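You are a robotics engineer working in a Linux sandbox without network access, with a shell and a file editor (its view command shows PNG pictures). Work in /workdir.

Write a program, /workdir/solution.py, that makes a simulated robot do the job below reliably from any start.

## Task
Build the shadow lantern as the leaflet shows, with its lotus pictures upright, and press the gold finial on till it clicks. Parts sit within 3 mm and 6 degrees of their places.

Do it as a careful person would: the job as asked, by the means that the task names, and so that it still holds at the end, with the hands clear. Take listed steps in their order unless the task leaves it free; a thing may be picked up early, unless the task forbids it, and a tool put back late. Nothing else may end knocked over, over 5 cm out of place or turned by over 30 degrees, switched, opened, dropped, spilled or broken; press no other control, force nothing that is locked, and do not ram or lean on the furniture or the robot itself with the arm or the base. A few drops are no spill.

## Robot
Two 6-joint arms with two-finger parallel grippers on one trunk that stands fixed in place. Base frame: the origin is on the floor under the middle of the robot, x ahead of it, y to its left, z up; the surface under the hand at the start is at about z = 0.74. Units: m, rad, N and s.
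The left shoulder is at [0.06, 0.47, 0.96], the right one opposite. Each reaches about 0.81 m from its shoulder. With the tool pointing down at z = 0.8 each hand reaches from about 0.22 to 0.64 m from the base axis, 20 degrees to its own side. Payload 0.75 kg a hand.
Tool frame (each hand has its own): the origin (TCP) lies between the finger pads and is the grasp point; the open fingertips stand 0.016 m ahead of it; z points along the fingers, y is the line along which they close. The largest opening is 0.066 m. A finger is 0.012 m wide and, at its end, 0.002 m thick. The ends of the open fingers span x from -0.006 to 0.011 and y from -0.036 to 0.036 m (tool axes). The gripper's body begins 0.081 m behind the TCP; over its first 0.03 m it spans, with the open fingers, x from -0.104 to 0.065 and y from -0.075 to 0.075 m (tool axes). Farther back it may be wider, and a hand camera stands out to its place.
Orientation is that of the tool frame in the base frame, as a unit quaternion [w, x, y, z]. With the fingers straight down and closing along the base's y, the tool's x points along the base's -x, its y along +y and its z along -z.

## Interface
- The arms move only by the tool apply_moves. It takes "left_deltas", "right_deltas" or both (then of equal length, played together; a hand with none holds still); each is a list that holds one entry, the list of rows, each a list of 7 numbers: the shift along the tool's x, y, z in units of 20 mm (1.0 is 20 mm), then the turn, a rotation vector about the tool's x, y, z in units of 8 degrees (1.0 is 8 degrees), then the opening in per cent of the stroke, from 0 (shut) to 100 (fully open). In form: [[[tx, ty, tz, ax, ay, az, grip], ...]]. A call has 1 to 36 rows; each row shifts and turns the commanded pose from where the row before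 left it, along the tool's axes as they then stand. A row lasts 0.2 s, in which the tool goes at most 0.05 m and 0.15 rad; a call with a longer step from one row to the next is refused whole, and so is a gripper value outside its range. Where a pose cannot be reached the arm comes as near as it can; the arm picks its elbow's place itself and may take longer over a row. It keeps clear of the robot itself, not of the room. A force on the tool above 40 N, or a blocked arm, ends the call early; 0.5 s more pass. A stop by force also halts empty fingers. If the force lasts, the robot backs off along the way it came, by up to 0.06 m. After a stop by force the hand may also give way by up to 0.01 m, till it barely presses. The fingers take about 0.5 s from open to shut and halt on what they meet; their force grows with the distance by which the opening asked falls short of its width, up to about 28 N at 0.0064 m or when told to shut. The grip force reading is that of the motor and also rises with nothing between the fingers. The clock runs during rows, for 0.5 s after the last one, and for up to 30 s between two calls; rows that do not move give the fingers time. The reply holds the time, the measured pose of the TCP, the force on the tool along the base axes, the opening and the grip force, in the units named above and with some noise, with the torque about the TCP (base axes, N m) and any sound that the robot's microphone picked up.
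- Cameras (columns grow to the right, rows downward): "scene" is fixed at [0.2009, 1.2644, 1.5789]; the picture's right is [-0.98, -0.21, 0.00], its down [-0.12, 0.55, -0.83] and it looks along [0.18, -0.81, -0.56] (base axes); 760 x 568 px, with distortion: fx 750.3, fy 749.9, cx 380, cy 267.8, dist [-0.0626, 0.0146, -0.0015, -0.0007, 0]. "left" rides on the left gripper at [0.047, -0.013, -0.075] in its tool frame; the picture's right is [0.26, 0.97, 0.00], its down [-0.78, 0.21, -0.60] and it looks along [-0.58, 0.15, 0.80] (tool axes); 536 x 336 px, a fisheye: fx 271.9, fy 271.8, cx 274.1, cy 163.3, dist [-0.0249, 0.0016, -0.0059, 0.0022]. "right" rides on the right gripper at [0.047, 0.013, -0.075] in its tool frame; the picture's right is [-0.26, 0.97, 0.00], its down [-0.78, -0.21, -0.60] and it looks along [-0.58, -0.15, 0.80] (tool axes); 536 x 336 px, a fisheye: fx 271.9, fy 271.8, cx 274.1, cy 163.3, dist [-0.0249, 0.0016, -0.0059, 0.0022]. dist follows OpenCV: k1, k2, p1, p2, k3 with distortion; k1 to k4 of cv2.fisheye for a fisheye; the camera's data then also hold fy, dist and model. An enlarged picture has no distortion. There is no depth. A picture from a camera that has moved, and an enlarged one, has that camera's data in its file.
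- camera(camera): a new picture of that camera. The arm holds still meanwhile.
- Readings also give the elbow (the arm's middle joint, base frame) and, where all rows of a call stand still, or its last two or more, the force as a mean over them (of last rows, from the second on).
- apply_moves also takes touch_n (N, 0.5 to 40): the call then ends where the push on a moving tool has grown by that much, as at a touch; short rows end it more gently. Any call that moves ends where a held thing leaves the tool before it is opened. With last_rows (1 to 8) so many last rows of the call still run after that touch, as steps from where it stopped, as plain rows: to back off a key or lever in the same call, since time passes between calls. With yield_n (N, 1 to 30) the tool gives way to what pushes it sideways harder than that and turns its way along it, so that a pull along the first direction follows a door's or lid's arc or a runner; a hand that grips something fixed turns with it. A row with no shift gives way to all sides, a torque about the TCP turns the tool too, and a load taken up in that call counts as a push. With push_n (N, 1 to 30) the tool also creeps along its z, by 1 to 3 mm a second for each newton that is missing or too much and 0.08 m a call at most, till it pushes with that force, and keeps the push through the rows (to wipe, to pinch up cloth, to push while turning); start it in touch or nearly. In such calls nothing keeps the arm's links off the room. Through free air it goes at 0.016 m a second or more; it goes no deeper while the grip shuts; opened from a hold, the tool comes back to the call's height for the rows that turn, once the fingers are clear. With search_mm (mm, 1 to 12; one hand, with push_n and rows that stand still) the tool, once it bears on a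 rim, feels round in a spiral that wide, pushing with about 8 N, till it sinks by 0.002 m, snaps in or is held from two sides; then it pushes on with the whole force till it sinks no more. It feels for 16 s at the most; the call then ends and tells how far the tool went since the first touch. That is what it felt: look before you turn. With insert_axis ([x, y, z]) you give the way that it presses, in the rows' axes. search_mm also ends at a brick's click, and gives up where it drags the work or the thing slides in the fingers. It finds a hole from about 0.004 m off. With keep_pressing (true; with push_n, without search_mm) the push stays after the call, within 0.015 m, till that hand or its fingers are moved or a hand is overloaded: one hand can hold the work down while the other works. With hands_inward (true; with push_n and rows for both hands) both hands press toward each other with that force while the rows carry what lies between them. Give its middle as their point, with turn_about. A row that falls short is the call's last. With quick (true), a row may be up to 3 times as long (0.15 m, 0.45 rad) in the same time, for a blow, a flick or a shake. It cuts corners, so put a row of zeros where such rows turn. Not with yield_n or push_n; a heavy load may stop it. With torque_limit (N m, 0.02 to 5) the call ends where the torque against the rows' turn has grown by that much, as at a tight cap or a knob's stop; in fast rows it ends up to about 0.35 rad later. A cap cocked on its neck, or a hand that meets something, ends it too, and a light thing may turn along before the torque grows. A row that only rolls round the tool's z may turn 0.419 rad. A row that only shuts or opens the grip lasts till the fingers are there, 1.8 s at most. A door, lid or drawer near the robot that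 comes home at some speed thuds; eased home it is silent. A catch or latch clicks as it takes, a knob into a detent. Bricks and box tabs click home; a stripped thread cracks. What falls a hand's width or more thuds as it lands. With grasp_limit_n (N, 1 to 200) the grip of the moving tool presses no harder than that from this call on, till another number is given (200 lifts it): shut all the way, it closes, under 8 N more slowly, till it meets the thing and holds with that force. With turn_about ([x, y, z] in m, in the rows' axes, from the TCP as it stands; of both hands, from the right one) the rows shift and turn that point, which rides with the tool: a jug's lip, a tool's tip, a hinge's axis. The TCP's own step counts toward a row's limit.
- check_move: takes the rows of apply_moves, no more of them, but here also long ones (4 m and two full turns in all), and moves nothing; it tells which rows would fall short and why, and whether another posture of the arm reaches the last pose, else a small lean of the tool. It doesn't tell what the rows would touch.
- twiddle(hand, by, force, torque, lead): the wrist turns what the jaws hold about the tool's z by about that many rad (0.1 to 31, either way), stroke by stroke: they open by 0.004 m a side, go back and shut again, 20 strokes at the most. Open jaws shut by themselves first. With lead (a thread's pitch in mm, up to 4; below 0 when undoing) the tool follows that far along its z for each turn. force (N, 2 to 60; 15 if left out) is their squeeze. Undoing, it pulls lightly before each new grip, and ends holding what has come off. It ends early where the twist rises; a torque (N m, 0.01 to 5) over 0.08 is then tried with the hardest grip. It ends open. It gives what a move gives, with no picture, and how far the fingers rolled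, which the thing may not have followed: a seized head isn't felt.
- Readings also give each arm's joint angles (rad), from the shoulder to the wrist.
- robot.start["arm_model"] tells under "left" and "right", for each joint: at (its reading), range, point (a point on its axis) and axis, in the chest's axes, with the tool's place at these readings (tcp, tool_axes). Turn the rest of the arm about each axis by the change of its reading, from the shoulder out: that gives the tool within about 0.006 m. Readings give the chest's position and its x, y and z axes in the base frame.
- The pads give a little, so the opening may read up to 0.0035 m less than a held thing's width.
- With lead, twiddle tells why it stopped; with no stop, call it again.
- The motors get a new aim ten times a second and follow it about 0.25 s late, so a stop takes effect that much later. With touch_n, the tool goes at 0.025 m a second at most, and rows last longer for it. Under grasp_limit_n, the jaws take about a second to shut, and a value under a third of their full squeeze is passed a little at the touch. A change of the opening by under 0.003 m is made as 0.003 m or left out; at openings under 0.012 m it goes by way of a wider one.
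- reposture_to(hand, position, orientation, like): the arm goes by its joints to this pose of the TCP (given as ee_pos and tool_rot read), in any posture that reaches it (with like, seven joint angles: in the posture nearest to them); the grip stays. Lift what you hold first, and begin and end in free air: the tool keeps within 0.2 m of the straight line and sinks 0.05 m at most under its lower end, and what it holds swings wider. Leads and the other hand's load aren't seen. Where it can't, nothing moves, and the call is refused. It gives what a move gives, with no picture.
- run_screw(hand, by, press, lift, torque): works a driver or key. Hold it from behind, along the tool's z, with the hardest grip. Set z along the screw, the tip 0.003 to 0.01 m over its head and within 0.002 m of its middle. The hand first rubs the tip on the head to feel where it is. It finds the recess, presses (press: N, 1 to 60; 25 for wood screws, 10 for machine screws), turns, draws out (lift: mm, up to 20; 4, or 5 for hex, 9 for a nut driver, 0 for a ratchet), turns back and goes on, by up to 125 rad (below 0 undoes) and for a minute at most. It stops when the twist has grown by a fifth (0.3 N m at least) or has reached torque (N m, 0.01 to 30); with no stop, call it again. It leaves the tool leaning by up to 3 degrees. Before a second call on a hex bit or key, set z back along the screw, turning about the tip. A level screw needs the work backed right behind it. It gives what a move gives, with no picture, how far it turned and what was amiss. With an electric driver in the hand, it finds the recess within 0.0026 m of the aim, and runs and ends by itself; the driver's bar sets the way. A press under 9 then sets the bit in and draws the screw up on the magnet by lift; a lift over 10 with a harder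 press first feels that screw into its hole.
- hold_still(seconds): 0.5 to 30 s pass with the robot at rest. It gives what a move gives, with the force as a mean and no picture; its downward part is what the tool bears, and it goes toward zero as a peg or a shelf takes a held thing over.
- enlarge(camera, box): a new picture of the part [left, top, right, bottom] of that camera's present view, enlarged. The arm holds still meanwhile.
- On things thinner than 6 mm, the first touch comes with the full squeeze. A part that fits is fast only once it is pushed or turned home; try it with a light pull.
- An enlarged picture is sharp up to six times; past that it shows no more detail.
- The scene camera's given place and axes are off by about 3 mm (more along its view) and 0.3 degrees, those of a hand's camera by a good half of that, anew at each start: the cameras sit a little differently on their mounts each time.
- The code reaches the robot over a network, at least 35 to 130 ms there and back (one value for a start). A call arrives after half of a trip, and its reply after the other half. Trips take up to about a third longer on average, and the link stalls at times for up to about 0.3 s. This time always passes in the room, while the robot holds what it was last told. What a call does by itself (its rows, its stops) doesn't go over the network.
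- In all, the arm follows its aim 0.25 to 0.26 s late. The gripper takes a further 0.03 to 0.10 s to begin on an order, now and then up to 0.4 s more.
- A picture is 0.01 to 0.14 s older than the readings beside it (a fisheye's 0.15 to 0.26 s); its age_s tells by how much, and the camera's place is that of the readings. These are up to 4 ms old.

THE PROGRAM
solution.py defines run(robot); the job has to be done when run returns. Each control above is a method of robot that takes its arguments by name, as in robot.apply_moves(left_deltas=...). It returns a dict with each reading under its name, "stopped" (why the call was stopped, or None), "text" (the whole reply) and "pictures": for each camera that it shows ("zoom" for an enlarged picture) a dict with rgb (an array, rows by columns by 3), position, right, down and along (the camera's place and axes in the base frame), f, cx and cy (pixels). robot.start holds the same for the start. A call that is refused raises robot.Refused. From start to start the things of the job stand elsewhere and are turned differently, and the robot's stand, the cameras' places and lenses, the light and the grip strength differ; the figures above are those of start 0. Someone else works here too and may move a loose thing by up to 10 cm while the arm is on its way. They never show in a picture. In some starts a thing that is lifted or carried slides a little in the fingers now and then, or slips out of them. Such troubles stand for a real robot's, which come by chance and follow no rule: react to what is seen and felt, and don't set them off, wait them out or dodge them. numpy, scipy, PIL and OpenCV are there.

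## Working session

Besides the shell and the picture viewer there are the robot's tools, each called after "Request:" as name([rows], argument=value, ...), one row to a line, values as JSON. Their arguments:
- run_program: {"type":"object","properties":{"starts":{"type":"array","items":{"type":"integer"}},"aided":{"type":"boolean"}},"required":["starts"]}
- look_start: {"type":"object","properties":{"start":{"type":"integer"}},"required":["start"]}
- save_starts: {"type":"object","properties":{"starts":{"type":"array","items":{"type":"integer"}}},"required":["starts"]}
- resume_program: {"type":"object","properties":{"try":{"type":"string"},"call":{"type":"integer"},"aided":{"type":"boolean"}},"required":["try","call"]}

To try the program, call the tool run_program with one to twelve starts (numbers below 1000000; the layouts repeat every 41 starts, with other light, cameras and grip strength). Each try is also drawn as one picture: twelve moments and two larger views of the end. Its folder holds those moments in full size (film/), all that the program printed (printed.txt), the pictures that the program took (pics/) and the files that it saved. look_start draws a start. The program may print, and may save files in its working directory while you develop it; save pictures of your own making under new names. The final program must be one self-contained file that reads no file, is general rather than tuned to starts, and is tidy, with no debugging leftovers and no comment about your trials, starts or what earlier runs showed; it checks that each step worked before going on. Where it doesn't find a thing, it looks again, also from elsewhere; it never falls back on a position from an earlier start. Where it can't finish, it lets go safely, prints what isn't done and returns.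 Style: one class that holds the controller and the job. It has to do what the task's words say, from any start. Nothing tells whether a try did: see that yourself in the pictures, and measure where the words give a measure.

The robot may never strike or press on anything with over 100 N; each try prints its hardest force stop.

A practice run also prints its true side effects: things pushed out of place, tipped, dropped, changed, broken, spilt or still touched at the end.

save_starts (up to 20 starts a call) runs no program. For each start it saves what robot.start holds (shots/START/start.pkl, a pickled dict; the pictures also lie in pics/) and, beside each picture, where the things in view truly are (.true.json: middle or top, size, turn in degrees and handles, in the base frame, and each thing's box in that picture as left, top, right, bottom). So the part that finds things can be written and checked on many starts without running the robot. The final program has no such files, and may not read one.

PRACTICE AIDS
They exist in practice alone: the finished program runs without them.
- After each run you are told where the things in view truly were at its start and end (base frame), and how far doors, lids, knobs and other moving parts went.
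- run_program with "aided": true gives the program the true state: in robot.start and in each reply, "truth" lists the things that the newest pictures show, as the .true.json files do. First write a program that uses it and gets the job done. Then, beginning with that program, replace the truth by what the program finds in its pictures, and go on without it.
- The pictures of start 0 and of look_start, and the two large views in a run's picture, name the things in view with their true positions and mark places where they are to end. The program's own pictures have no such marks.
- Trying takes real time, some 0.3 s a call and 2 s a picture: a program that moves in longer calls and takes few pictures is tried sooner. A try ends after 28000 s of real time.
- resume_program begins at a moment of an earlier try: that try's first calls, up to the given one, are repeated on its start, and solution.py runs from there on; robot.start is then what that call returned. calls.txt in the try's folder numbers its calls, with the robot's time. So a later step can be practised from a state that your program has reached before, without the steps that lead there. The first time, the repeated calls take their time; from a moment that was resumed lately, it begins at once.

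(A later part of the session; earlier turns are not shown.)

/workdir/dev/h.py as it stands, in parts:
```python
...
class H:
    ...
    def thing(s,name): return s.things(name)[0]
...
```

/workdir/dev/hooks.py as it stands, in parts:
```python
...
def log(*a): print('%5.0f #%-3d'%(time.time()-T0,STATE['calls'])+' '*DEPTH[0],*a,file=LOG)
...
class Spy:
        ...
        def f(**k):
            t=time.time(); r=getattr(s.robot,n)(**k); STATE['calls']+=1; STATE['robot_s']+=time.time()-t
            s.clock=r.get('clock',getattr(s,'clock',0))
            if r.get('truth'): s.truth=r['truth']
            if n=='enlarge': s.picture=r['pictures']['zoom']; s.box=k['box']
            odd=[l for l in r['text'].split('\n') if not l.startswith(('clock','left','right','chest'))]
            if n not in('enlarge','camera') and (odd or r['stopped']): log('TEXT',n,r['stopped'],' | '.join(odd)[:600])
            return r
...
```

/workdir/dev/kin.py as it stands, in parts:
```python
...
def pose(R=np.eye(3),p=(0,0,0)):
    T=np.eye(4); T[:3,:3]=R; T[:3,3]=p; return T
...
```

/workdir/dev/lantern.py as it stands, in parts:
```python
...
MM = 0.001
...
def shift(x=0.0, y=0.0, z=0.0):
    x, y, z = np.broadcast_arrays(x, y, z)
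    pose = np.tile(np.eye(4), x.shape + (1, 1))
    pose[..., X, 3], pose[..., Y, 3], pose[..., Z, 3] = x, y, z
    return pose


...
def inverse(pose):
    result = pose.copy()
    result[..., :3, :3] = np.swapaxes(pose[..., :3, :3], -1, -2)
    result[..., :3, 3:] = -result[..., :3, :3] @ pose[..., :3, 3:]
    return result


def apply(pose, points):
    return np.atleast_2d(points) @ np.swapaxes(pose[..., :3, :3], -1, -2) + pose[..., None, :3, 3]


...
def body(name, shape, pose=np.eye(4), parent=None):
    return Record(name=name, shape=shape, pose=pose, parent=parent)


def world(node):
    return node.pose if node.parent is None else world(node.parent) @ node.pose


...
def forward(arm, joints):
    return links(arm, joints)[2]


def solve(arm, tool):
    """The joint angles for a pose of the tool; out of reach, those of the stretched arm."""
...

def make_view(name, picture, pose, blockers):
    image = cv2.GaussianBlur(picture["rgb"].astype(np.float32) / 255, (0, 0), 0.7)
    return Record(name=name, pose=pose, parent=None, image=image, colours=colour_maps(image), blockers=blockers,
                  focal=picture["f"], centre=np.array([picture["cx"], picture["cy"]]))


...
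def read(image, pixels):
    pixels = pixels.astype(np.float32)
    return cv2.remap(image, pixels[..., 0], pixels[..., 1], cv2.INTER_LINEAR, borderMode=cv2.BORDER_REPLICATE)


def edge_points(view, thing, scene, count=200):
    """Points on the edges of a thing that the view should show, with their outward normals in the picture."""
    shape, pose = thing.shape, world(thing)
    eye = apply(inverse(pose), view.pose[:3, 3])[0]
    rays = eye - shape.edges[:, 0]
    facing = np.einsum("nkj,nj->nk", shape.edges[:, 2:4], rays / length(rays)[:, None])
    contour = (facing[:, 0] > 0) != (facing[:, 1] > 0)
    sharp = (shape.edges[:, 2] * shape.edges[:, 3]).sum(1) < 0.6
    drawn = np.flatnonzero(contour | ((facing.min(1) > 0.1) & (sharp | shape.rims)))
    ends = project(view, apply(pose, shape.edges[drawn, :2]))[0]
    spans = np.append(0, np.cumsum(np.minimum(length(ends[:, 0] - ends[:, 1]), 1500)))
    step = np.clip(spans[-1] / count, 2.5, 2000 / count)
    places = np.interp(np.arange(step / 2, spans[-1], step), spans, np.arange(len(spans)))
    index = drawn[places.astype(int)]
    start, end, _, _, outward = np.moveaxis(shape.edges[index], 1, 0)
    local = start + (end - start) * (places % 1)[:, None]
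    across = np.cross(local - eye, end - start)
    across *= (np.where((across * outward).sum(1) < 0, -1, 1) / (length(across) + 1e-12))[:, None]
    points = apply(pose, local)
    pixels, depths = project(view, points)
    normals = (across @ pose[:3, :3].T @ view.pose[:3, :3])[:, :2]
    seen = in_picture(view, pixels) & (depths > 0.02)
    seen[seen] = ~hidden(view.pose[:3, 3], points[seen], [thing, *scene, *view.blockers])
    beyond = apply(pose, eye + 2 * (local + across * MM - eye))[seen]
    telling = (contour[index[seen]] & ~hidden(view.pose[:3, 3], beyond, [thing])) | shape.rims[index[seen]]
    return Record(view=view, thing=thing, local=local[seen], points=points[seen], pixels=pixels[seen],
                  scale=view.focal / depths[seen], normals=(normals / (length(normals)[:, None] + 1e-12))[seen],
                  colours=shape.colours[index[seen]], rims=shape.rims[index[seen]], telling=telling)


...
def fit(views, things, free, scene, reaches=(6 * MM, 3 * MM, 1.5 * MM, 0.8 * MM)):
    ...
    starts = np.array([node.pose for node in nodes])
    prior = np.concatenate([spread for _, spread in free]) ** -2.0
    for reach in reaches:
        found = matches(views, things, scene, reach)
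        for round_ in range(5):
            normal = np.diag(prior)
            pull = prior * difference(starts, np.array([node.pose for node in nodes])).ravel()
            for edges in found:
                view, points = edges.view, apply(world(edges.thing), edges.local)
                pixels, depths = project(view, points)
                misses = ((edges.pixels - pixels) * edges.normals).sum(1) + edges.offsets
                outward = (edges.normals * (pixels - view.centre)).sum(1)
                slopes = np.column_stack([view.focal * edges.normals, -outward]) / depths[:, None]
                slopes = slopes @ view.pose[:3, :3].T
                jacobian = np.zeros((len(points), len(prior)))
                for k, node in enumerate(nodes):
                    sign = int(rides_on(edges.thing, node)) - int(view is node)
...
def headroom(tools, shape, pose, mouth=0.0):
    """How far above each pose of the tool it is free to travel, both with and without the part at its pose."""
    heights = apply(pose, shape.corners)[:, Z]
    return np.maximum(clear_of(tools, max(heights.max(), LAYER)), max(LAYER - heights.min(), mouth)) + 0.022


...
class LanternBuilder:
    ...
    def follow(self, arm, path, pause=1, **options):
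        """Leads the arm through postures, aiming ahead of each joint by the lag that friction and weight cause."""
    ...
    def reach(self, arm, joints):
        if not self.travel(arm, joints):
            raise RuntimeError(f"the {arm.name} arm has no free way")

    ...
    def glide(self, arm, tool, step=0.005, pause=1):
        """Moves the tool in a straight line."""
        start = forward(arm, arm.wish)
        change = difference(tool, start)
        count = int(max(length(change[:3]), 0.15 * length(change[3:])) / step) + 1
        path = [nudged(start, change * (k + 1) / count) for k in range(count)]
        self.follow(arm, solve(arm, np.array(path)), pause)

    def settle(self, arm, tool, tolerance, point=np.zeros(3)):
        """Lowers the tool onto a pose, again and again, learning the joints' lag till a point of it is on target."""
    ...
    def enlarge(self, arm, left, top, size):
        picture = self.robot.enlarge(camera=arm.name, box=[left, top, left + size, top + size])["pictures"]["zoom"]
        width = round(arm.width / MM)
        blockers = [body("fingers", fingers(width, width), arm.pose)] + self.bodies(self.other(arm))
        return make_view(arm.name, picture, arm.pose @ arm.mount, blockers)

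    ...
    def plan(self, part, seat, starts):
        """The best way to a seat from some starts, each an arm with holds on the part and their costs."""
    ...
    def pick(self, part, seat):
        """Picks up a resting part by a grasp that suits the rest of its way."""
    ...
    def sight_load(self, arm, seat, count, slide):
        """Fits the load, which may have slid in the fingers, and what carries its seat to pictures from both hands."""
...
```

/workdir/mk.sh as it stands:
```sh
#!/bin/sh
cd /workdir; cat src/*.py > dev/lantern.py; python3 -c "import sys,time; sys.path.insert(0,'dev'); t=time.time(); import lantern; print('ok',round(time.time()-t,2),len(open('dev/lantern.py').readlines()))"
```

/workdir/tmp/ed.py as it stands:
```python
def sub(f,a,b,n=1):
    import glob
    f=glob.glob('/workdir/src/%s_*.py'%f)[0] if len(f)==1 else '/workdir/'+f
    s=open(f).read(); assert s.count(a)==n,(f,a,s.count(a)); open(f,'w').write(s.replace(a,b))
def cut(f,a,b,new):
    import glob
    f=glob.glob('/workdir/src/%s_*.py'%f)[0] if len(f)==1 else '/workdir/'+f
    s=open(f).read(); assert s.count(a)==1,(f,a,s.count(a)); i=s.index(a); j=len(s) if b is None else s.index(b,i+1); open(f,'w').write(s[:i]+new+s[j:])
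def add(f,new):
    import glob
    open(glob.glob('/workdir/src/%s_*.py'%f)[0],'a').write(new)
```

View /workdir/tmp/m.png

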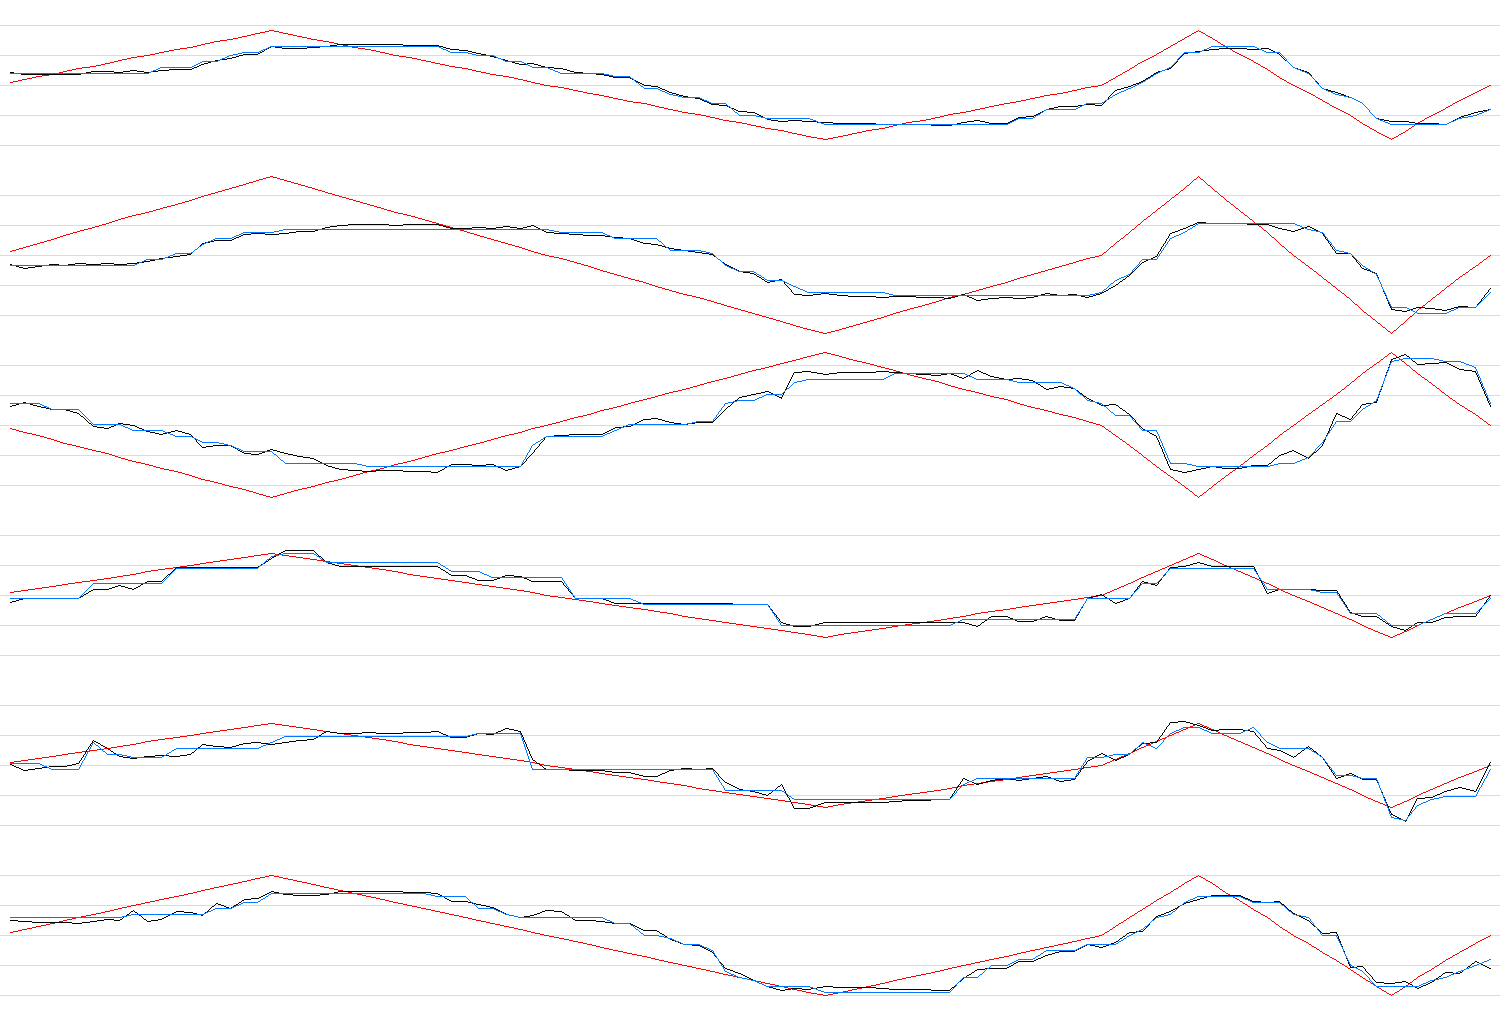

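```bash
cd /workdir && cd tmp && cat > e1.py <<'E'
from ed import *
sub('a','''def world(node):
    return node.pose if node.parent is None else world(node.parent) @ node.pose
''','''def world(node, view=None):
    """The pose of a node in the base frame; with a view, as the hands stood when that was taken."""
    if node.parent is not None:
        return world(node.parent, view) @ node.pose
    return view.hands.get(node.name, node.pose) if view else node.pose
''')
sub('b','def make_view(name, picture, pose, blockers):','def make_view(name, picture, pose, blockers, hands):')
sub('b','''focal=picture["f"], centre=np.array([picture["cx"], picture["cy"]]))''','''hands=hands, focal=picture["f"], centre=np.array([picture["cx"], picture["cy"]]))''')
sub('b','''    shape, pose = thing.shape, world(thing)
''','''    shape, pose = thing.shape, world(thing, view)
    itself, others = body(thing.name, shape, pose), [other for other in scene if other is not thing]
''')
sub('b','[thing, *scene, *view.blockers])','[itself, *others, *view.blockers])')
sub('b','beyond, [thing]))','beyond, [itself]))')
sub('b','apply(world(edges.thing), edges.local)','apply(world(edges.thing, edges.view), edges.local)')
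sub('d','arm.pose @ arm.mount, blockers)','arm.pose @ arm.mount, blockers, {x.name: x.pose for x in self.arms})')
E
python3 e1.py && cd .. && ./mk.sh && cat > dev/x1.py <<'E'
import numpy as np, hooks, pickle, lantern as L
from lantern import *
from hooks import log
def job(b):
    seat=[s for s in b.seats if s.name=='post' and not s.part and world(s)[0,3]<.42 and world(s)[1,3]<.1][0]
    part=[p for p in b.parts if p.name=='post 3'][0]
    b.pick(part,seat); arm=part.parent
    way=b.plan(part,seat,[(arm,inverse(part.pose)[None],np.zeros(1))])
    spot=inverse(world(seat))@way.tool@part.pose; spot[:3,3]=0
    def tool(h=0.,x=0,y=0): return shift(z=h)@world(seat)@shift(x*MM,y*MM)@spot@inverse(part.pose)
    lift=headroom(tool(),part.shape,world(seat),seat.mouth)
    b.reach(arm,solve(arm,tool(lift))); arm.reserved=solve(arm,tool(np.array([0,lift/2,lift])))
    b.glide(arm,tool(seat.mouth+.012),.01)
    def rel(): return (inverse(world(seat))@world(part))[:3,3]*1e3-[0,0,seat.mouth*1e3]
    def stroke(h,x,y):
        b.glide(arm,tool(seat.mouth+.016,x,y),.008,pause=0); b.glide(arm,tool(seat.mouth+h*MM,x,y),.004,pause=1)
    b.sight_load(arm,seat,2,.012); b.sight_load(arm,seat,2,.003)
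    for k in range(6):
        stroke(4,0,0); log('X learn',rel()); arm.lag[arm.rising,range(6)]+=(arm.wish-arm.joints)/(1+k)
    for x,y in[(0,0),(0,0),(1,0),(-1,0),(0,1),(0,-1),(1.5,0),(-1.5,0),(0,1.5),(0,-1.5),(2.2,0),(-2.2,0),(0,2.2),(0,-2.2)]:
        stroke(3,x,y); r=rel(); b.glide(arm,tool(seat.mouth-.005,x,y),.004,pause=1)
        log('X try',x,y,'above',r,'in',rel(),np.array(b.reply['left_contact_force']))
        b.glide(arm,tool(seat.mouth+.012),.005); b.sight_load(arm,seat,2 if (x==0 and y>0) else 1,.003)
E
```

```text
ok 0.47 1447
```

Request:
resume_program(try="023_start0", call=429, aided=true)

```text
start 0: the program crashed; ended at 907 s after 0 calls; force stops 0; side effects: none; picture: runs/027_start0/film.png
truly, at the start (base frame, m): lantern base middle [0.442, 0.119, 0.799], turned -97.0 degrees; lantern post middle [0.492, 0.477, 0.827], turned -92.0 degrees; lantern post middle [0.489, 0.417, 0.827], turned -92.0 degrees; lantern post middle [0.487, 0.357, 0.827], turned -92.0 degrees; lantern post middle [0.484, 0.297, 0.827], turned -92.0 degrees; lantern roof middle [0.329, 0.502, 0.776], turned -149.0 degrees; lotus panel middle [0.44, -0.057, 0.809], turned -89.0 degrees; lotus panel middle [0.443, -0.189, 0.809], turned -89.0 degrees; lotus panel middle [0.51, -0.055, 0.809], turned -89.0 degrees; lotus panel middle [0.513, -0.187, 0.809], turned -89.0 degrees; battery tea light middle [0.278, 0.11, 0.764], turned 93.0 degrees; battery tea light middle [0.279, -0.158, 0.773], turned -43.0 degrees; shadow drum middle [0.288, -0.009, 0.778], turned 61.0 degrees; lantern finial middle [0.566, 0.513, 0.751], turned 2.0 degrees; lantern panel board middle [0.398, -0.124, 0.753], turned -89.0 degrees; lantern post board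 middle [0.383, 0.392, 0.753], turned -92.0 degrees
truly, at the end (base frame, m): lantern base middle [0.443, 0.12, 0.799], turned -97.0 degrees; lantern post middle [0.504, 0.168, 0.825], turned -97.0 degrees; lantern post middle [0.491, 0.059, 0.825], turned 173.0 degrees; lantern post middle [0.487, 0.357, 0.827], turned -92.0 degrees; lantern post middle [0.484, 0.297, 0.827], turned -92.0 degrees; lantern roof middle [0.329, 0.502, 0.776], turned -149.0 degrees; lotus panel middle [0.44, -0.057, 0.809], turned -89.0 degrees; lotus panel middle [0.443, -0.189, 0.809], turned -89.0 degrees; lotus panel middle [0.51, -0.055, 0.809], turned -89.0 degrees; lotus panel middle [0.513, -0.187, 0.809], turned -89.0 degrees; battery tea light middle [0.446, 0.148, 0.772], turned -114.0 degrees; battery tea light middle [0.44, 0.094, 0.772], turned -154.0 degrees; shadow drum middle [0.443, 0.12, 0.834], turned 83.0 degrees; lantern finial middle [0.566, 0.513, 0.751], turned 2.0 degrees; shadow lantern leaflet middle [0.717, 0.133, 0.873], turned -105.0 degrees; lantern post board middle [0.383, 0.392, 0.753], turned -92.0 degrees
Traceback (most recent call last):
  File "solution.py", line 3, in run
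    def run(robot): hooks.run(robot,x1.job)
                    ~~~~~~~~~^^^^^^^^^^^^^^
  File "/workdir/dev/hooks.py", line 111, in run
    f=sorted(glob.glob('/workdir/runs/*/ck/*_%.1f.pkl'%clock))[-1]; b=restore(f,spy); log('resumed',f); go=job or resumed
      ~~~~~~~~~~~~~~~~~~~~~~~~~~~~~~~~~~~~~~~~~~~~~~~~~~~~~~~~^^^^
IndexError: list index out of range
```

```bash
cd /workdir && grep -E " X |sight_load|agree|Error" runs/027_start0/log.txt | cut -c1-190
```

```text
(no output)
```

```bash
cd /workdir && sed -n '425,431p' runs/023_start0/calls.txt && cd tmp && cat > e2.py <<'E'
from ed import *
sub('dev/hooks.py','''f=sorted(glob.glob('/workdir/runs/*/ck/*_%.1f.pkl'%clock))[-1]''','''f=min(sorted(glob.glob('/workdir/runs/*_start%s/ck/*.pkl'%os.getcwd().split('start')[-1]))[::-1],key=lambda f:abs(float(f.split('_')[-1][:-4])-clock)); log('clock',clock)''')
E
python3 e2.py
```

```text
425 902.6 s apply_moves
426 904.1 s apply_moves
427 905.9 s apply_moves
428 906.0 s enlarge
429 906.1 s enlarge
430 913.8 s apply_moves
431 916.5 s apply_moves
```

Request:
resume_program(try="023_start0", call=429, aided=true)

```text
start 0: the program crashed; ended at 907 s after 0 calls; force stops 0; side effects: none; picture: runs/028_start0/film.png
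truly, at the start (base frame, m): lantern base middle [0.442, 0.119, 0.799], turned -97.0 degrees; lantern post middle [0.492, 0.477, 0.827], turned -92.0 degrees; lantern post middle [0.489, 0.417, 0.827], turned -92.0 degrees; lantern post middle [0.487, 0.357, 0.827], turned -92.0 degrees; lantern post middle [0.484, 0.297, 0.827], turned -92.0 degrees; lantern roof middle [0.329, 0.502, 0.776], turned -149.0 degrees; lotus panel middle [0.44, -0.057, 0.809], turned -89.0 degrees; lotus panel middle [0.443, -0.189, 0.809], turned -89.0 degrees; lotus panel middle [0.51, -0.055, 0.809], turned -89.0 degrees; lotus panel middle [0.513, -0.187, 0.809], turned -89.0 degrees; battery tea light middle [0.278, 0.11, 0.764], turned 93.0 degrees; battery tea light middle [0.279, -0.158, 0.773], turned -43.0 degrees; shadow drum middle [0.288, -0.009, 0.778], turned 61.0 degrees; lantern finial middle [0.566, 0.513, 0.751], turned 2.0 degrees; lantern panel board middle [0.398, -0.124, 0.753], turned -89.0 degrees; lantern post board middle [0.383, 0.392, 0.753], turned -92.0 degrees
truly, at the end (base frame, m): lantern base middle [0.443, 0.12, 0.799], turned -97.0 degrees; lantern post middle [0.504, 0.168, 0.825], turned -97.0 degrees; lantern post middle [0.491, 0.059, 0.825], turned 173.0 degrees; lantern post middle [0.487, 0.357, 0.827], turned -92.0 degrees; lantern post middle [0.484, 0.297, 0.827], turned -92.0 degrees; lantern roof middle [0.329, 0.502, 0.776], turned -149.0 degrees; lotus panel middle [0.44, -0.057, 0.809], turned -89.0 degrees; lotus panel middle [0.443, -0.189, 0.809], turned -89.0 degrees; lotus panel middle [0.51, -0.055, 0.809], turned -89.0 degrees; lotus panel middle [0.513, -0.187, 0.809], turned -89.0 degrees; battery tea light middle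 [0.446, 0.148, 0.772], turned -114.0 degrees; battery tea light middle [0.44, 0.094, 0.772], turned -154.0 degrees; shadow drum middle [0.443, 0.12, 0.834], turned 83.0 degrees; lantern finial middle [0.566, 0.513, 0.751], turned 2.0 degrees; shadow lantern leaflet middle [0.717, 0.133, 0.873], turned -105.0 degrees; lantern post board middle [0.383, 0.392, 0.753], turned -92.0 degrees
Traceback (most recent call last):
  File "solution.py", line 3, in run
    def run(robot): hooks.run(robot,x1.job)
                    ~~~~~~~~~^^^^^^^^^^^^^^
  File "/workdir/dev/hooks.py", line 111, in run
    f=min(sorted(glob.glob('/workdir/runs/*_start%s/ck/*.pkl'%os.getcwd().split('start')[-1]))[::-1],key=lambda f:abs(float(f.split('_')[-1][:-4])-clock)); log('clock',clock); b=restore(f,spy); log('resumed',f); go=job or resumed
  File "/workdir/dev/hooks.py", line 111, in <lambda>
    f=min(sorted(glob.glob('/workdir/runs/*_start%s/ck/*.pkl'%os.getcwd().split('start')[-1]))[::-1],key=lambda f:abs(float(f.split('_')[-1][:-4])-clock)); log('clock',clock); b=restore(f,spy); log('resumed',f); go=job or resumed
                                                                                                                      ~~~~~^^^^^^^^^^^^^^^^^^^^^^^
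ValueError: could not convert string to float: 'start0/ck/64'
```

```bash
cd /workdir && grep -E " X |sight_load|agree|Error|resumed|clock" runs/028_start0/log.txt | cut -c1-190
```

```text
(no output)
```

```bash
cd /workdir && sed -i "s#_start%s/ck/\*.pkl#_start%s/ck/*_*.pkl#" dev/hooks.py && cd runs/028_start0 && python3 -c "
import glob,os
clock=906.1
print(min(sorted(glob.glob('/workdir/runs/*_start%s/ck/*_*.pkl'%os.getcwd().split('start')[-1]))[::-1],key=lambda f:abs(float(f.split('_')[-1][:-4])-clock)))"; grep -n "ck/\*" /workdir/dev/hooks.py | cut -c1-150
```

```text
/workdir/runs/023_start0/ck/429_905.9.pkl
111:        f=min(sorted(glob.glob('/workdir/runs/*_start%s/ck/*_*.pkl'%os.getcwd().split('start')[-1]))[::-1],key=lambda f:abs(float(f.split('_')[-1]
```

Request:
resume_program(try="023_start0", call=429, aided=true)

```text
start 0: the program ran to its end; ended at 1154 s after 145 calls; force stops 0; side effects: den post2 is still touched; picture: runs/029_start0/film.png
truly, at the start (base frame, m): lantern base middle [0.442, 0.119, 0.799], turned -97.0 degrees; lantern post middle [0.492, 0.477, 0.827], turned -92.0 degrees; lantern post middle [0.489, 0.417, 0.827], turned -92.0 degrees; lantern post middle [0.487, 0.357, 0.827], turned -92.0 degrees; lantern post middle [0.484, 0.297, 0.827], turned -92.0 degrees; lantern roof middle [0.329, 0.502, 0.776], turned -149.0 degrees; lotus panel middle [0.44, -0.057, 0.809], turned -89.0 degrees; lotus panel middle [0.443, -0.189, 0.809], turned -89.0 degrees; lotus panel middle [0.51, -0.055, 0.809], turned -89.0 degrees; lotus panel middle [0.513, -0.187, 0.809], turned -89.0 degrees; battery tea light middle [0.278, 0.11, 0.764], turned 93.0 degrees; battery tea light middle [0.279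, -0.158, 0.773], turned -43.0 degrees; shadow drum middle [0.288, -0.009, 0.778], turned 61.0 degrees; lantern finial middle [0.566, 0.513, 0.751], turned 2.0 degrees; lantern panel board middle [0.398, -0.124, 0.753], turned -89.0 degrees; lantern post board middle [0.383, 0.392, 0.753], turned -92.0 degrees
truly, at the end (base frame, m): lantern base middle [0.443, 0.12, 0.799], turned -97.0 degrees; lantern post middle [0.504, 0.168, 0.825], turned -97.0 degrees; lantern post middle [0.491, 0.059, 0.825], turned 173.0 degrees; lantern post middle [0.381, 0.072, 0.855], turned -97.0 degrees; lantern post middle [0.484, 0.297, 0.827], turned -92.0 degrees; lantern roof middle [0.329, 0.502, 0.776], turned -149.0 degrees; lotus panel middle [0.44, -0.057, 0.809], turned -89.0 degrees; lotus panel middle [0.443, -0.189, 0.809], turned -89.0 degrees; lotus panel middle [0.51, -0.055, 0.809], turned -89.0 degrees; lotus panel middle [0.513, -0.187, 0.809], turned -89.0 degrees; battery tea light middle [0.446, 0.148, 0.772], turned -114.0 degrees; battery tea light middle [0.44, 0.094, 0.772], turned -154.0 degrees; shadow drum middle [0.443, 0.12, 0.834], turned 83.0 degrees; lantern finial middle [0.566, 0.513, 0.751], turned 2.0 degrees; lantern panel board middle [0.398, -0.124, 0.753], turned -89.0 degrees; shadow lantern leaflet middle [0.717, 0.133, 0.873], turned -105.0 degrees
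```

```bash
cd /workdir && grep -E " X |sight_load|agree|Error|resumed|clock" runs/029_start0/log.txt | cut -c1-190
```

```text
    0 #0   clock 906.6
    0 #429 resumed /workdir/runs/023_start0/ck/429_905.9.pkl
   54 #452   agree post 3 0.86 ['v116', 'v117', 'v118']
   54 #452   agree base 0.59 ['v116', 'v117', 'v118']
   54 #452 sight_load left post -> None inhand [  3.1  -0.9 130.2] ax[0.  0.5] rel [-1.  -2.6 30.2] ax[-0.3 -0. ] base [445.2 119.  740. ]  yaw -96.70 mine-true [ 3.7 -0.6 -0.8] tilt 0 cpu 2
   71 #457   agree post 3 0.74 ['v119', 'v120', 'v121']
   71 #457   agree base 0.86 ['v119', 'v120', 'v121']
   71 #457 sight_load left post -> None inhand [  3.6  -0.4 130.1] ax[-0.1  0.3] rel [-1.3 -4.7 28.8] ax[-0.1  0.2] base [446.5 118.7 740. ]  yaw -96.85 mine-true [ 3.1 -0.4 -1.2] tilt 0 cpu
   74 #459 X learn [-0.  -1.3  5.2]
   76 #461 X learn [1.2 0.3 3.2]
   79 #463 X learn [0.9 0.8 4.6]
   82 #465 X learn [0.4 0.8 4.5]
   84 #467 X learn [-0.   0.4  3.3]
   87 #469 X learn [-0.1  0.9  4.1]
   91 #472 X try 0 0 above [-0.5  0.3  3.5] in [ 0.3  0.5 -1.8] [-0.7 -0.8  5.6]
   97 #476   agree post 3 0.79 ['v122', 'v123']
   97 #476   agree base 0.82 ['v122', 'v123']
   97 #476 sight_load left post -> None inhand [  4.1  -0.1 129.7] ax[-0.3  0.1] rel [-0.2  0.7 30.7] ax[ 0.1 -0. ] base [446.3 119.3 740. ]  yaw -96.82 mine-true [ 2.8 -0.7 -0.3] tilt 0 
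  101 #479 X try 0 0 above [-1.   0.7  3.6] in [ 0.1  1.3 -1.2] [-0.8 -0.9  7.3]
  107 #483   agree post 3 0.93 ['v124', 'v125']
  107 #483   agree base 0.84 ['v124', 'v125']
  107 #483 sight_load left post -> None inhand [  4.7   0.2 129.6] ax[-0.5 -0. ] rel [-1.6  0.4 29.9] ax[0.2 0.1] base [446.4 119.  740. ]  yaw -96.94 mine-true [ 2.8 -0.6 -0.1] tilt 0 
  112 #486 X try 1 0 above [ 0.9 -0.2  4.4] in [ 0.6 -0.5 -3.8] [0.5 0.1 2. ]
  117 #490   agree post 3 0.93 ['v126', 'v127']
  117 #490   agree base 0.86 ['v126', 'v127']
  117 #490 sight_load left post -> None inhand [  4.6   0.2 129.6] ax[-0.5 -0.1] rel [ 0.9  1.  31.6] ax[-0.1 -0.2] base [446.2 119.2 740. ]  yaw -96.94 mine-true [ 2.6 -0.6 -0.4] tilt 0 
  122 #493 X try -1 0 above [-1.3 -0.3  4.3] in [-0.3  0.3 -2.9] [-0.7 -1.3  1.5]
  128 #497   agree post 3 0.86 ['v128', 'v129']
  128 #497   agree base 0.89 ['v128', 'v129']
  128 #497 sight_load left post -> None inhand [  4.6   0.2 129.9] ax[-0.5 -0.1] rel [-0.4 -0.3 30.4] ax[0.1 0. ] base [446.3 119.2 740. ]  yaw -96.90 mine-true [ 2.9 -0.4 -0.6] tilt 0 
  133 #500 X try 0 1 above [-0.4  1.1  4.6] in [ 0.2  1.1 -1.3] [-0.4 -1.3  5. ]
  153 #506   agree post 3 0.96 ['v130', 'v131', 'v132']
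  153 #506   agree base 0.91 ['v130', 'v131', 'v132']
  153 #506 sight_load left post -> None inhand [  5.2   0.5 129.8] ax[-0.8 -0.2] rel [ 1.1  0.3 34.3] ax[-0.2 -0. ] base [446.2 119.1 740. ]  yaw -96.93 mine-true [ 3.2 -0.7 -0.7] tilt 0 cpu
  159 #509 X try 0 -1 above [ 0.2 -0.7  5.2] in [ 0.  -0.5 -2.8] [ 1.6 -0.6  1.9]
  193 #514   agree post 3 0.92 ['v133', 'v134']
  193 #514   agree base 0.91 ['v133', 'v134']
  193 #514 sight_load left post -> None inhand [  5.2   0.4 129.7] ax[-0.8 -0.2] rel [ 1.7  3.5 35.4] ax[-0.5 -0.7] base [446.5 119.3 740. ]  yaw -96.93 mine-true [ 3.7 -0.9 -0.7] tilt 1 cpu
  197 #517 X try 1.5 0 above [ 0.3 -0.5  4.2] in [ 1.   0.3 -1.4] [1.3 0.8 4.5]
  205 #521   agree post 3 0.95 ['v135', 'v136']
  205 #521   agree base 0.95 ['v135', 'v136']
  205 #521 sight_load left post -> None inhand [  5.3   0.6 129.9] ax[-0.9 -0.2] rel [-1.2 -0.7 30.8] ax[-0.  -0.1] base [446.6 118.8 740. ]  yaw -96.76 mine-true [ 2.9 -1.  -0.2] tilt 0 
  210 #524 X try -1.5 0 above [-1.9 -0.6  4.3] in [-0.1 -0.9 -3.2] [ 0.3 -1.6  2.4]
  215 #528   agree post 3 0.94 ['v137', 'v138']
  215 #528   agree base 0.94 ['v137', 'v138']
  215 #528 sight_load left post -> None inhand [  5.1   0.4 129.9] ax[-0.8 -0.1] rel [-0.  -0.2 30. ] ax[-0.3  0.1] base [446.2 119.1 740. ]  yaw -96.86 mine-true [ 3.  -0.5 -1.1] tilt 0 
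  220 #531 X try 0 1.5 above [0.2 1.4 3.9] in [ 0.4  1.1 -1.5] [-0.3 -1.9  5.2]
  240 #537   agree post 3 0.93 ['v139', 'v140', 'v141']
  240 #537   agree base 0.91 ['v139', 'v140', 'v141']
  240 #537 sight_load left post -> None inhand [  5.7   0.4 129.7] ax[-1.  -0.2] rel [ 1.7  0.6 33.5] ax[-0.3 -0.2] base [446.5 119.  740. ]  yaw -96.87 mine-true [ 2.5 -0.3 -0.5] tilt 0 cpu
  244 #540 X try 0 -1.5 above [-1.1 -1.9  4.4] in [-0.4 -0.7 -2.8] [ 1.2 -0.6  1.8]
  251 #544   agree post 3 0.90 ['v142', 'v143']
  251 #544   agree base 0.87 ['v142', 'v143']
  251 #544 sight_load left post -> None inhand [  5.1   0.2 129.7] ax[-0.7 -0. ] rel [ 0.4  0.1 30.2] ax[-0.1 -0.1] base [446.6 119.3 740. ]  yaw -96.93 mine-true [ 3.2  0.  -0.8] tilt 0 cpu
  255 #547 X try 2.2 0 above [ 0.3 -0.5  4.7] in [ 1.4  0.5 -1.4] [ 1.8 -1.6  9.6]
  265 #551   agree post 3 0.89 ['v144', 'v145']
  265 #551   agree base 0.89 ['v144', 'v145']
  265 #551 sight_load left post -> None inhand [  5.2   0.7 130.2] ax[-1.  -0.2] rel [ 0.4  1.  32.4] ax[-0.3 -0.2] base [446.4 119.3 740. ]  yaw -96.87 mine-true [ 2.9  0.1 -0.6] tilt 0 cpu
  270 #554 X try -2.2 0 above [-2.6 -1.   4.2] in [-1.8  0.2 -0.7] [ 2.  -2.2 10.9]
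  277 #558   agree post 3 0.89 ['v146', 'v147']
  277 #558   agree base 0.86 ['v146', 'v147']
  277 #558 sight_load left post -> None inhand [  6.5   1.7 129.7] ax[-1.4 -0.8] rel [-2.  -2.1 31.7] ax[0.5 0.6] base [446.3 119.  740. ]  yaw -96.92 mine-true [ 2.9 -0.4 -0.3] tilt 1 cpu 0
  282 #561 X try 0 2.2 above [-1.   1.7  4.4] in [-0.8  2.2 -1.3] [-1.1 -0.6  6. ]
  300 #567   agree post 3 0.87 ['v148', 'v149', 'v150']
  300 #567   agree base 0.87 ['v148', 'v149', 'v150']
  300 #567 sight_load left post -> None inhand [  7.6   1.4 129.6] ax[-2.  -0.6] rel [ 1.2  0.  34. ] ax[-0.4  0.1] base [446.5 119.1 740. ]  yaw -96.83 mine-true [ 3.4 -0.6 -1. ] tilt 0 cpu
  305 #570 X try 0 -2.2 above [-0.6 -2.9  5.1] in [-0.8 -2.7  0.3] [1.4 1.2 9.9]
  310 #574   agree post 3 0.95 ['v151', 'v152']
  310 #574   agree base 0.83 ['v151', 'v152']
  310 #574 sight_load left post -> None inhand [  8.5   1.5 129. ] ax[-2.2 -0.7] rel [-0.9 -1.6 30.4] ax[0.2 0. ] base [446.5 119.  740. ]  yaw -96.84 mine-true [ 2.8 -0.3  0.4] tilt 0 
```

```bash
cd /workdir && python3 - <<'E'
s=open('dev/x1.py').read()
i=s.index('    for x,y in[(0,0)')
s=s[:i]+'''    def wiggle(force):
        goal=arm.wish; feet=(forward(arm,goal+1e-4*np.eye(6))@part.pose-forward(arm,goal)@part.pose)[:,:3,3]/1e-4
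        a=np.arange(9)*np.pi/4; F=force*np.column_stack([np.cos(a),np.sin(a),0*a])
        b.follow(arm,np.vstack([goal+F@feet.T/STIFFNESS,goal]),pause=1)
    for n,(x,y) in enumerate([(0,1),(1.5,0),(-1.5,0),(0,1.5),(0,-1.5),(1.5,1.5),(2.2,0),(-2.2,0),(0,2.2),(0,-2.2),(1,1),(-1,1),(3,0),(0,3)]):
        b.settle(arm,tool(seat.mouth+.004,x,y),.7*MM,part.pose[:3,3]); r=rel(); b.glide(arm,tool(seat.mouth-.006,x,y),.004,pause=1)
        log('X try',x,y,'above',r,'in',rel(),np.array(b.reply['left_contact_force']))
        for f in(.6,1.2):
            if rel()[2]>-3: wiggle(f); log('X   wiggle',f,rel(),np.array(b.reply['left_contact_force']))
        b.glide(arm,tool(seat.mouth+.012),.005); b.sight_load(arm,seat,1,.003)
'''
s=s.replace("range(6):\n        stroke","range(2):\n        stroke").replace("; b.sight_load(arm,seat,2,.003)\n","\n")
open('dev/x1.py','w').write(s)
E
```

```text
(no output)
```

Request:
resume_program(try="023_start0", call=429, aided=true)

```text
start 0: the program ran to its end; ended at 1187 s after 156 calls; force stops 0; side effects: den post2 is still touched; picture: runs/030_start0/film.png
truly, at the start (base frame, m): lantern base middle [0.442, 0.119, 0.799], turned -97.0 degrees; lantern post middle [0.492, 0.477, 0.827], turned -92.0 degrees; lantern post middle [0.489, 0.417, 0.827], turned -92.0 degrees; lantern post middle [0.487, 0.357, 0.827], turned -92.0 degrees; lantern post middle [0.484, 0.297, 0.827], turned -92.0 degrees; lantern roof middle [0.329, 0.502, 0.776], turned -149.0 degrees; lotus panel middle [0.44, -0.057, 0.809], turned -89.0 degrees; lotus panel middle [0.443, -0.189, 0.809], turned -89.0 degrees; lotus panel middle [0.51, -0.055, 0.809], turned -89.0 degrees; lotus panel middle [0.513, -0.187,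 0.809], turned -89.0 degrees; battery tea light middle [0.278, 0.11, 0.764], turned 93.0 degrees; battery tea light middle [0.279, -0.158, 0.773], turned -43.0 degrees; shadow drum middle [0.288, -0.009, 0.778], turned 61.0 degrees; lantern finial middle [0.566, 0.513, 0.751], turned 2.0 degrees; lantern panel board middle [0.398, -0.124, 0.753], turned -89.0 degrees; lantern post board middle [0.383, 0.392, 0.753], turned -92.0 degrees
truly, at the end (base frame, m): lantern base middle [0.442, 0.122, 0.799], turned -98.0 degrees; lantern post middle [0.504, 0.169, 0.825], turned -98.0 degrees; lantern post middle [0.489, 0.06, 0.825], turned 172.0 degrees; lantern post middle [0.38, 0.077, 0.858], turned -97.0 degrees; lantern post middle [0.484, 0.297, 0.827], turned -92.0 degrees; lantern roof middle [0.329, 0.502, 0.776], turned -149.0 degrees; lotus panel middle [0.44, -0.057, 0.809], turned -89.0 degrees; lotus panel middle [0.443, -0.189, 0.809], turned -89.0 degrees; lotus panel middle [0.51, -0.055, 0.809], turned -89.0 degrees; lotus panel middle [0.513, -0.187, 0.809], turned -89.0 degrees; battery tea light middle [0.445, 0.149, 0.772], turned -115.0 degrees; battery tea light middle [0.439, 0.096, 0.772], turned -155.0 degrees; shadow drum middle [0.442, 0.122, 0.834], turned 82.0 degrees; lantern finial middle [0.566, 0.513, 0.751], turned 2.0 degrees; lantern panel board middle [0.398, -0.124, 0.753], turned -89.0 degrees; shadow lantern leaflet middle [0.717, 0.133, 0.873], turned -105.0 degrees
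```

```bash
cd /workdir && grep -E " X |sight_load|Error" runs/030_start0/log.txt | sed -E 's/sight_load left post -> None//; s/rel .*base/base/' | cut -c1-130
```

```text
   52 #453  inhand [  3.3  -1.  130.2] ax[-0.2  0.6] base [445.8 119.3 740. ]  yaw -96.95 mine-true [ 3.6 -0.2 -1. ] tilt 0 cpu 2.
   55 #455 X learn [-1.1  1.   7. ]
   57 #457 X learn [-0.3 -0.5  3.6]
   60 #459 X try 0 1 above [0.4 1.1 2.7] in [ 0.1  0.6 -6.5] [ 1.1 -0.4  1.5]
   65 #463  inhand [  3.6  -0.9 129.6] ax[-0.   0.5] base [446.3 119.2 740. ]  yaw -96.96 mine-true [ 3.2 -0.6 -0.6] tilt 0 cpu 0.
   70 #465 X try 1.5 0 above [ 1.2 -0.2  3.1] in [ 0.8  0.2 -6.6] [0.7 0.3 1.9]
   75 #469  inhand [  4.   -0.  129.7] ax[-0.2  0.1] base [446.1 118.8 740. ]  yaw -96.91 mine-true [ 2.4 -0.8 -0.9] tilt 1 cpu 0.
   81 #472 X try -1.5 0 above [-1.5 -0.2  3.4] in [-0.9  0.6 -5.7] [ 0.9 -0.5  1.8]
   88 #476  inhand [  3.6   0.1 129.7] ax[-0.1  0. ] base [446.  119.3 740. ]  yaw -96.94 mine-true [ 3.6 -0.7 -0.5] tilt 0 cpu 0.
   94 #479 X try 0 1.5 above [0.6 1.8 4.2] in [ 0.7  1.9 -1.8] [0.2 0.5 7.7]
   98 #480 X   wiggle 0.6 [ 1.2  3.9 -5.3] [0.  0.1 2.6]
  103 #484  inhand [  6.3   0.6 129.7] ax[-1.4 -0.2] base [446.2 119.4 740. ]  yaw -97.17 mine-true [ 3.3 -0.6 -0.5] tilt 1 cpu 0.
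  110 #488 X try 0 -1.5 above [ 0.  -1.8  3.7] in [ 0.7 -0.1 -1.6] [ 2.3 -0.8  8.3]
  114 #489 X   wiggle 0.6 [ 0.4 -0.6 -7.2] [1.1 0.  2.3]
  119 #493  inhand [  5.2   0.4 129.6] ax[-0.9 -0.1] base [446.1 119.6 740. ]  yaw -97.16 mine-true [ 3.6 -0.4 -0.9] tilt 1 
  131 #500 X try 1.5 1.5 above [-1.6  0.7  0.9] in [1.5 4.7 0. ] [ 2.4 -1.7 12.2]
  134 #501 X   wiggle 0.6 [4.1 4.5 0.1] [-2.5  2.6  8.8]
  137 #502 X   wiggle 1.2 [3.3 6.1 0.1] [-3.7  4.3  5.5]
  143 #506  inhand [  6.9   0.7 129.9] ax[-1.8 -0.2] base [446.1 119.7 740. ]  yaw -97.28 mine-true [ 3.6 -0.1 -0.6] tilt 0 
  158 #513 X try 2.2 0 above [ 2.9 -0.3  3.3] in [ 4.4  1.6 -0.7] [ 1.7 -1.6 11.3]
  161 #514 X   wiggle 0.6 [ 5.9  4.1 -0.5] [-4.1  5.3  7.1]
  165 #515 X   wiggle 1.2 [ 5.9  3.6 -0.6] [-3.6  4.6  7. ]
  171 #519  inhand [  8.4   0.1 129.2] ax[-2.5  0.1] base [446.2 119.8 740. ]  yaw -97.22 mine-true [ 2.9 -0.7 -0.3] tilt 0 cpu 0.
  182 #524 X try -2.2 0 above [-2.2 -0.5  3.2] in [-0.3 -0.6 -5.7] [ 0.7 -2.7  2.6]
  188 #528  inhand [  8.5  -0.1 129.2] ax[-2.5  0.2] base [445.9 120.3 740. ]  yaw -97.55 mine-true [ 3.5 -0.4 -0.5] tilt 0 cpu 0.
  192 #530 X try 0 2.2 above [-0.3  2.3  3. ] in [-0.3  1.6 -6. ] [-0.9 -0.7  1.7]
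  197 #534  inhand [ 10.4  -0.2 129.2] ax[-3.4  0.2] base [445.9 120.3 740. ]  yaw -97.48 mine-true [ 3.4 -0.5 -0.4] tilt 1 
  205 #538 X try 0 -2.2 above [ 0.6 -2.4  5. ] in [ 1.1 -0.5 -1.6] [ 1.7 -0.5  6.3]
  208 #539 X   wiggle 0.6 [-0.  -0.8 -7.7] [-2.8  2.9  0.1]
  213 #543  inhand [  9.6   0.  129.3] ax[-3.   0.1] base [445.8 120.5 740. ]  yaw -97.67 mine-true [ 3.5 -0.4 -1.2] tilt 1 cpu 0.
  218 #546 X try 1 1 above [1.4 0.7 4.2] in [ 1.6  1.2 -1.9] [ 2.1 -2.1 10.6]
  221 #547 X   wiggle 0.6 [ 1.4  2.  -6.7] [ 0.5 -0.2  2.5]
  226 #551  inhand [ 10.6   0.7 128.9] ax[-3.5 -0.2] base [445.5 120.8 740. ]  yaw -97.93 mine-true [ 3.2 -0.7 -0.1] tilt 0 
  237 #557 X try -1 1 above [-1.3  1.   3.8] in [-0.2  0.6 -6. ] [ 1.4 -1.7  1.5]
  242 #561  inhand [ 11.2   0.5 128.9] ax[-3.8 -0.2] base [445.6 121.1 740. ]  yaw -97.90 mine-true [ 3.7 -0.9 -0.2] tilt 0 
  251 #567 X try 3 0 above [ 2.9 -0.4  4. ] in [5.6 2.4 0. ] [ 1.8 -2.4 11.3]
  254 #568 X   wiggle 0.6 [ 5.9  3.4 -0. ] [-4.6  6.   8.5]
  257 #569 X   wiggle 1.2 [6.5 5.9 0.1] [-2.7  2.9  7. ]
  262 #573  inhand [ 13.3   0.6 128.8] ax[-4.9 -0.2] base [445.6 120.9 740. ]  yaw -97.90 mine-true [ 3.  -0.7 -1.1] tilt 0 
  274 #580 X try 0 3 above [-1.4  1.3  3.1] in [2.7 5.8 0.6] [ 1.3 -1.6 10.4]
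  277 #581 X   wiggle 0.6 [ 1.   4.2 -8.4] [-5.   7.5  0.2]
  282 #585  inhand [ 17.2   1.1 128.9] ax[-6.7 -0.4] base [445.7 120.7 740. ]  yaw -97.79 mine-true [ 3.4 -0.7 -0.9] tilt 1 cpu 0.
```

```bash
cd /workdir && grep -E "#(49[4-9]|500|507|508|509|51[0-3]|57[4-9]|580) " runs/030_start0/log.txt | grep follow | cut -c1-150
```

```text
  121 #494  follow left a(6, 6) -> None dq [ 2.3 -1.3  0.5 -1.3  1.8  2.6] e [-0.9 -1.2  0.5] w 15.2 F [ 0.3 -0.8  1.8] -+++-- 
  123 #495  follow left a(6, 6) -> None dq [2.9 0.2 1.6 1.4 1.4 1.8] e [-1.  -0.7 -0.6] w 15.2 F [ 0.9 -1.   2.5] -+++-- 
  124 #496  follow left a(6, 6) -> None dq [ 0.9 -7.8  8.9 -1.1  6.5 -2.8] e [-0.9  0.1  1.5] w 15.2 F [ 0.2 -0.7  1.4] -+++-- 
  126 #497  follow left a(6, 6) -> None dq [-2.3  2.5  0.3 -1.6 -0.2 -2. ] e [ 0.5  0.8 -1.4] w 15.2 F [ 0.7 -0.2  1.8] -+++-- 
  128 #498  follow left a(6, 6) -> None dq [-1.6  2.8 -2.   2.7 -3.8 -0.4] e [ 0.8  1.2 -0.9] w 15.2 F [0.9 0.2 1.7] -+++-- 
  130 #499  follow left a(6, 6) -> None dq [-1.9  9.1 -5.5  2.2 -9.5 -0.9] e [ 0.5  1.7 -3.1] w 15.2 F [-0.8  2.2  0.8] -+++-- 
  131 #500 follow left a(3, 6) -> None dq [ -1.4  -3.5 -14.6   4.6 -12.9   0.1] e [ 2.3 -0.2  6.1] w 15.2 F [ 2.4 -1.7 12.2] -+++-- 
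  146 #507  follow left a(6, 6) -> None dq [-2.9  2.  -3.3  0.1 -4.5 -4.8] e [ 1.1  1.1 -0.1] w 15.2 F [-0.4  1.1  0.9] -+++-- 
  148 #508  follow left a(6, 6) -> None dq [ 1.1 -1.9 -1.2  0.7  2.1  1.4] e [ 0.2 -1.   1.3] w 15.2 F [0.5 0.  1.2] -+++-- 
  150 #509  follow left a(6, 6) -> None dq [ 1.4 -4.1  8.4  0.3  3.9  1.7] e [-1.3  0.6 -0.4] w 15.2 F [1.4 0.  2.2] -+++-- 
  152 #510  follow left a(6, 6) -> None dq [ 1.8 -3.3  6.7  0.5  5.8  2.1] e [-0.9 -0.2 -0.3] w 15.2 F [ 1.3 -0.2  0.9] -+++-- 
  154 #511  follow left a(6, 6) -> None dq [ 2.1  6.5 -7.1  1.3 -8.2  2.5] e [-0.7 -0.5 -1.3] w 15.2 F [-0.2 -0.3  1.5] -+++-- 
  156 #512  follow left a(6, 6) -> None dq [ 0.6  3.9 -4.5 -1.2 -2.4  0.5] e [-0.1 -0.7 -0.7] w 15.2 F [ 1.3 -0.5  1.1] -+++-- 
  158 #513 follow left a(3, 6) -> None dq [  1.3  -1.4 -15.9   0.6 -12.1   1.2] e [ 0.9 -2.   5.3] w 15.2 F [ 1.7 -1.6 11.3] -+++-- 
  264 #574  follow left a(6, 6) -> None dq [ 1.2 -3.7  4.6  0.2  6.  -1.8] e [-0.4 -0.5  0.6] w 15.2 F [ 0.4 -0.7  1.7] -+++-- 
  266 #575  follow left a(6, 6) -> None dq [ 1.3  3.9  2.3  1.9 -5.8 -1.5] e [-1.5  1.4 -2.8] w 15.2 F [-1.1  1.8  0.8] -+++-- 
  267 #576  follow left a(6, 6) -> None dq [ 1.1  0.2  2.1  2.5 -1.3 -1.5] e [-0.6  0.6 -0.7] w 15.2 F [-1.3  2.2  0.9] -+++-- 
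  269 #577  follow left a(6, 6) -> None dq [ 1.2 -0.2  0.4 -2.9  2.6 -0.8] e [-0.7 -1.1 -0. ] w 15.2 F [-0.9  2.   1.5] -+++-- 
  271 #578  follow left a(6, 6) -> None dq [ 0.9 -4.1  2.4  1.6  1.9  0.1] e [-0.2 -0.1  1.4] w 15.2 F [-0.4  1.6  0.5] -+++-- 
  272 #579  follow left a(6, 6) -> None dq [ 0.8  1.9 -0.4  0.7 -6.2  1.6] e [-1.   0.8 -0.9] w 15.2 F [-2.6  2.4  1.3] -+++-- 
  274 #580 follow left a(3, 6) -> None dq [  0.3  -5.5 -12.9   0.3  -7.7   0.3] e [ 1.5 -2.   6.6] w 15.2 F [ 1.3 -1.6 10.4] -+++-- 
```

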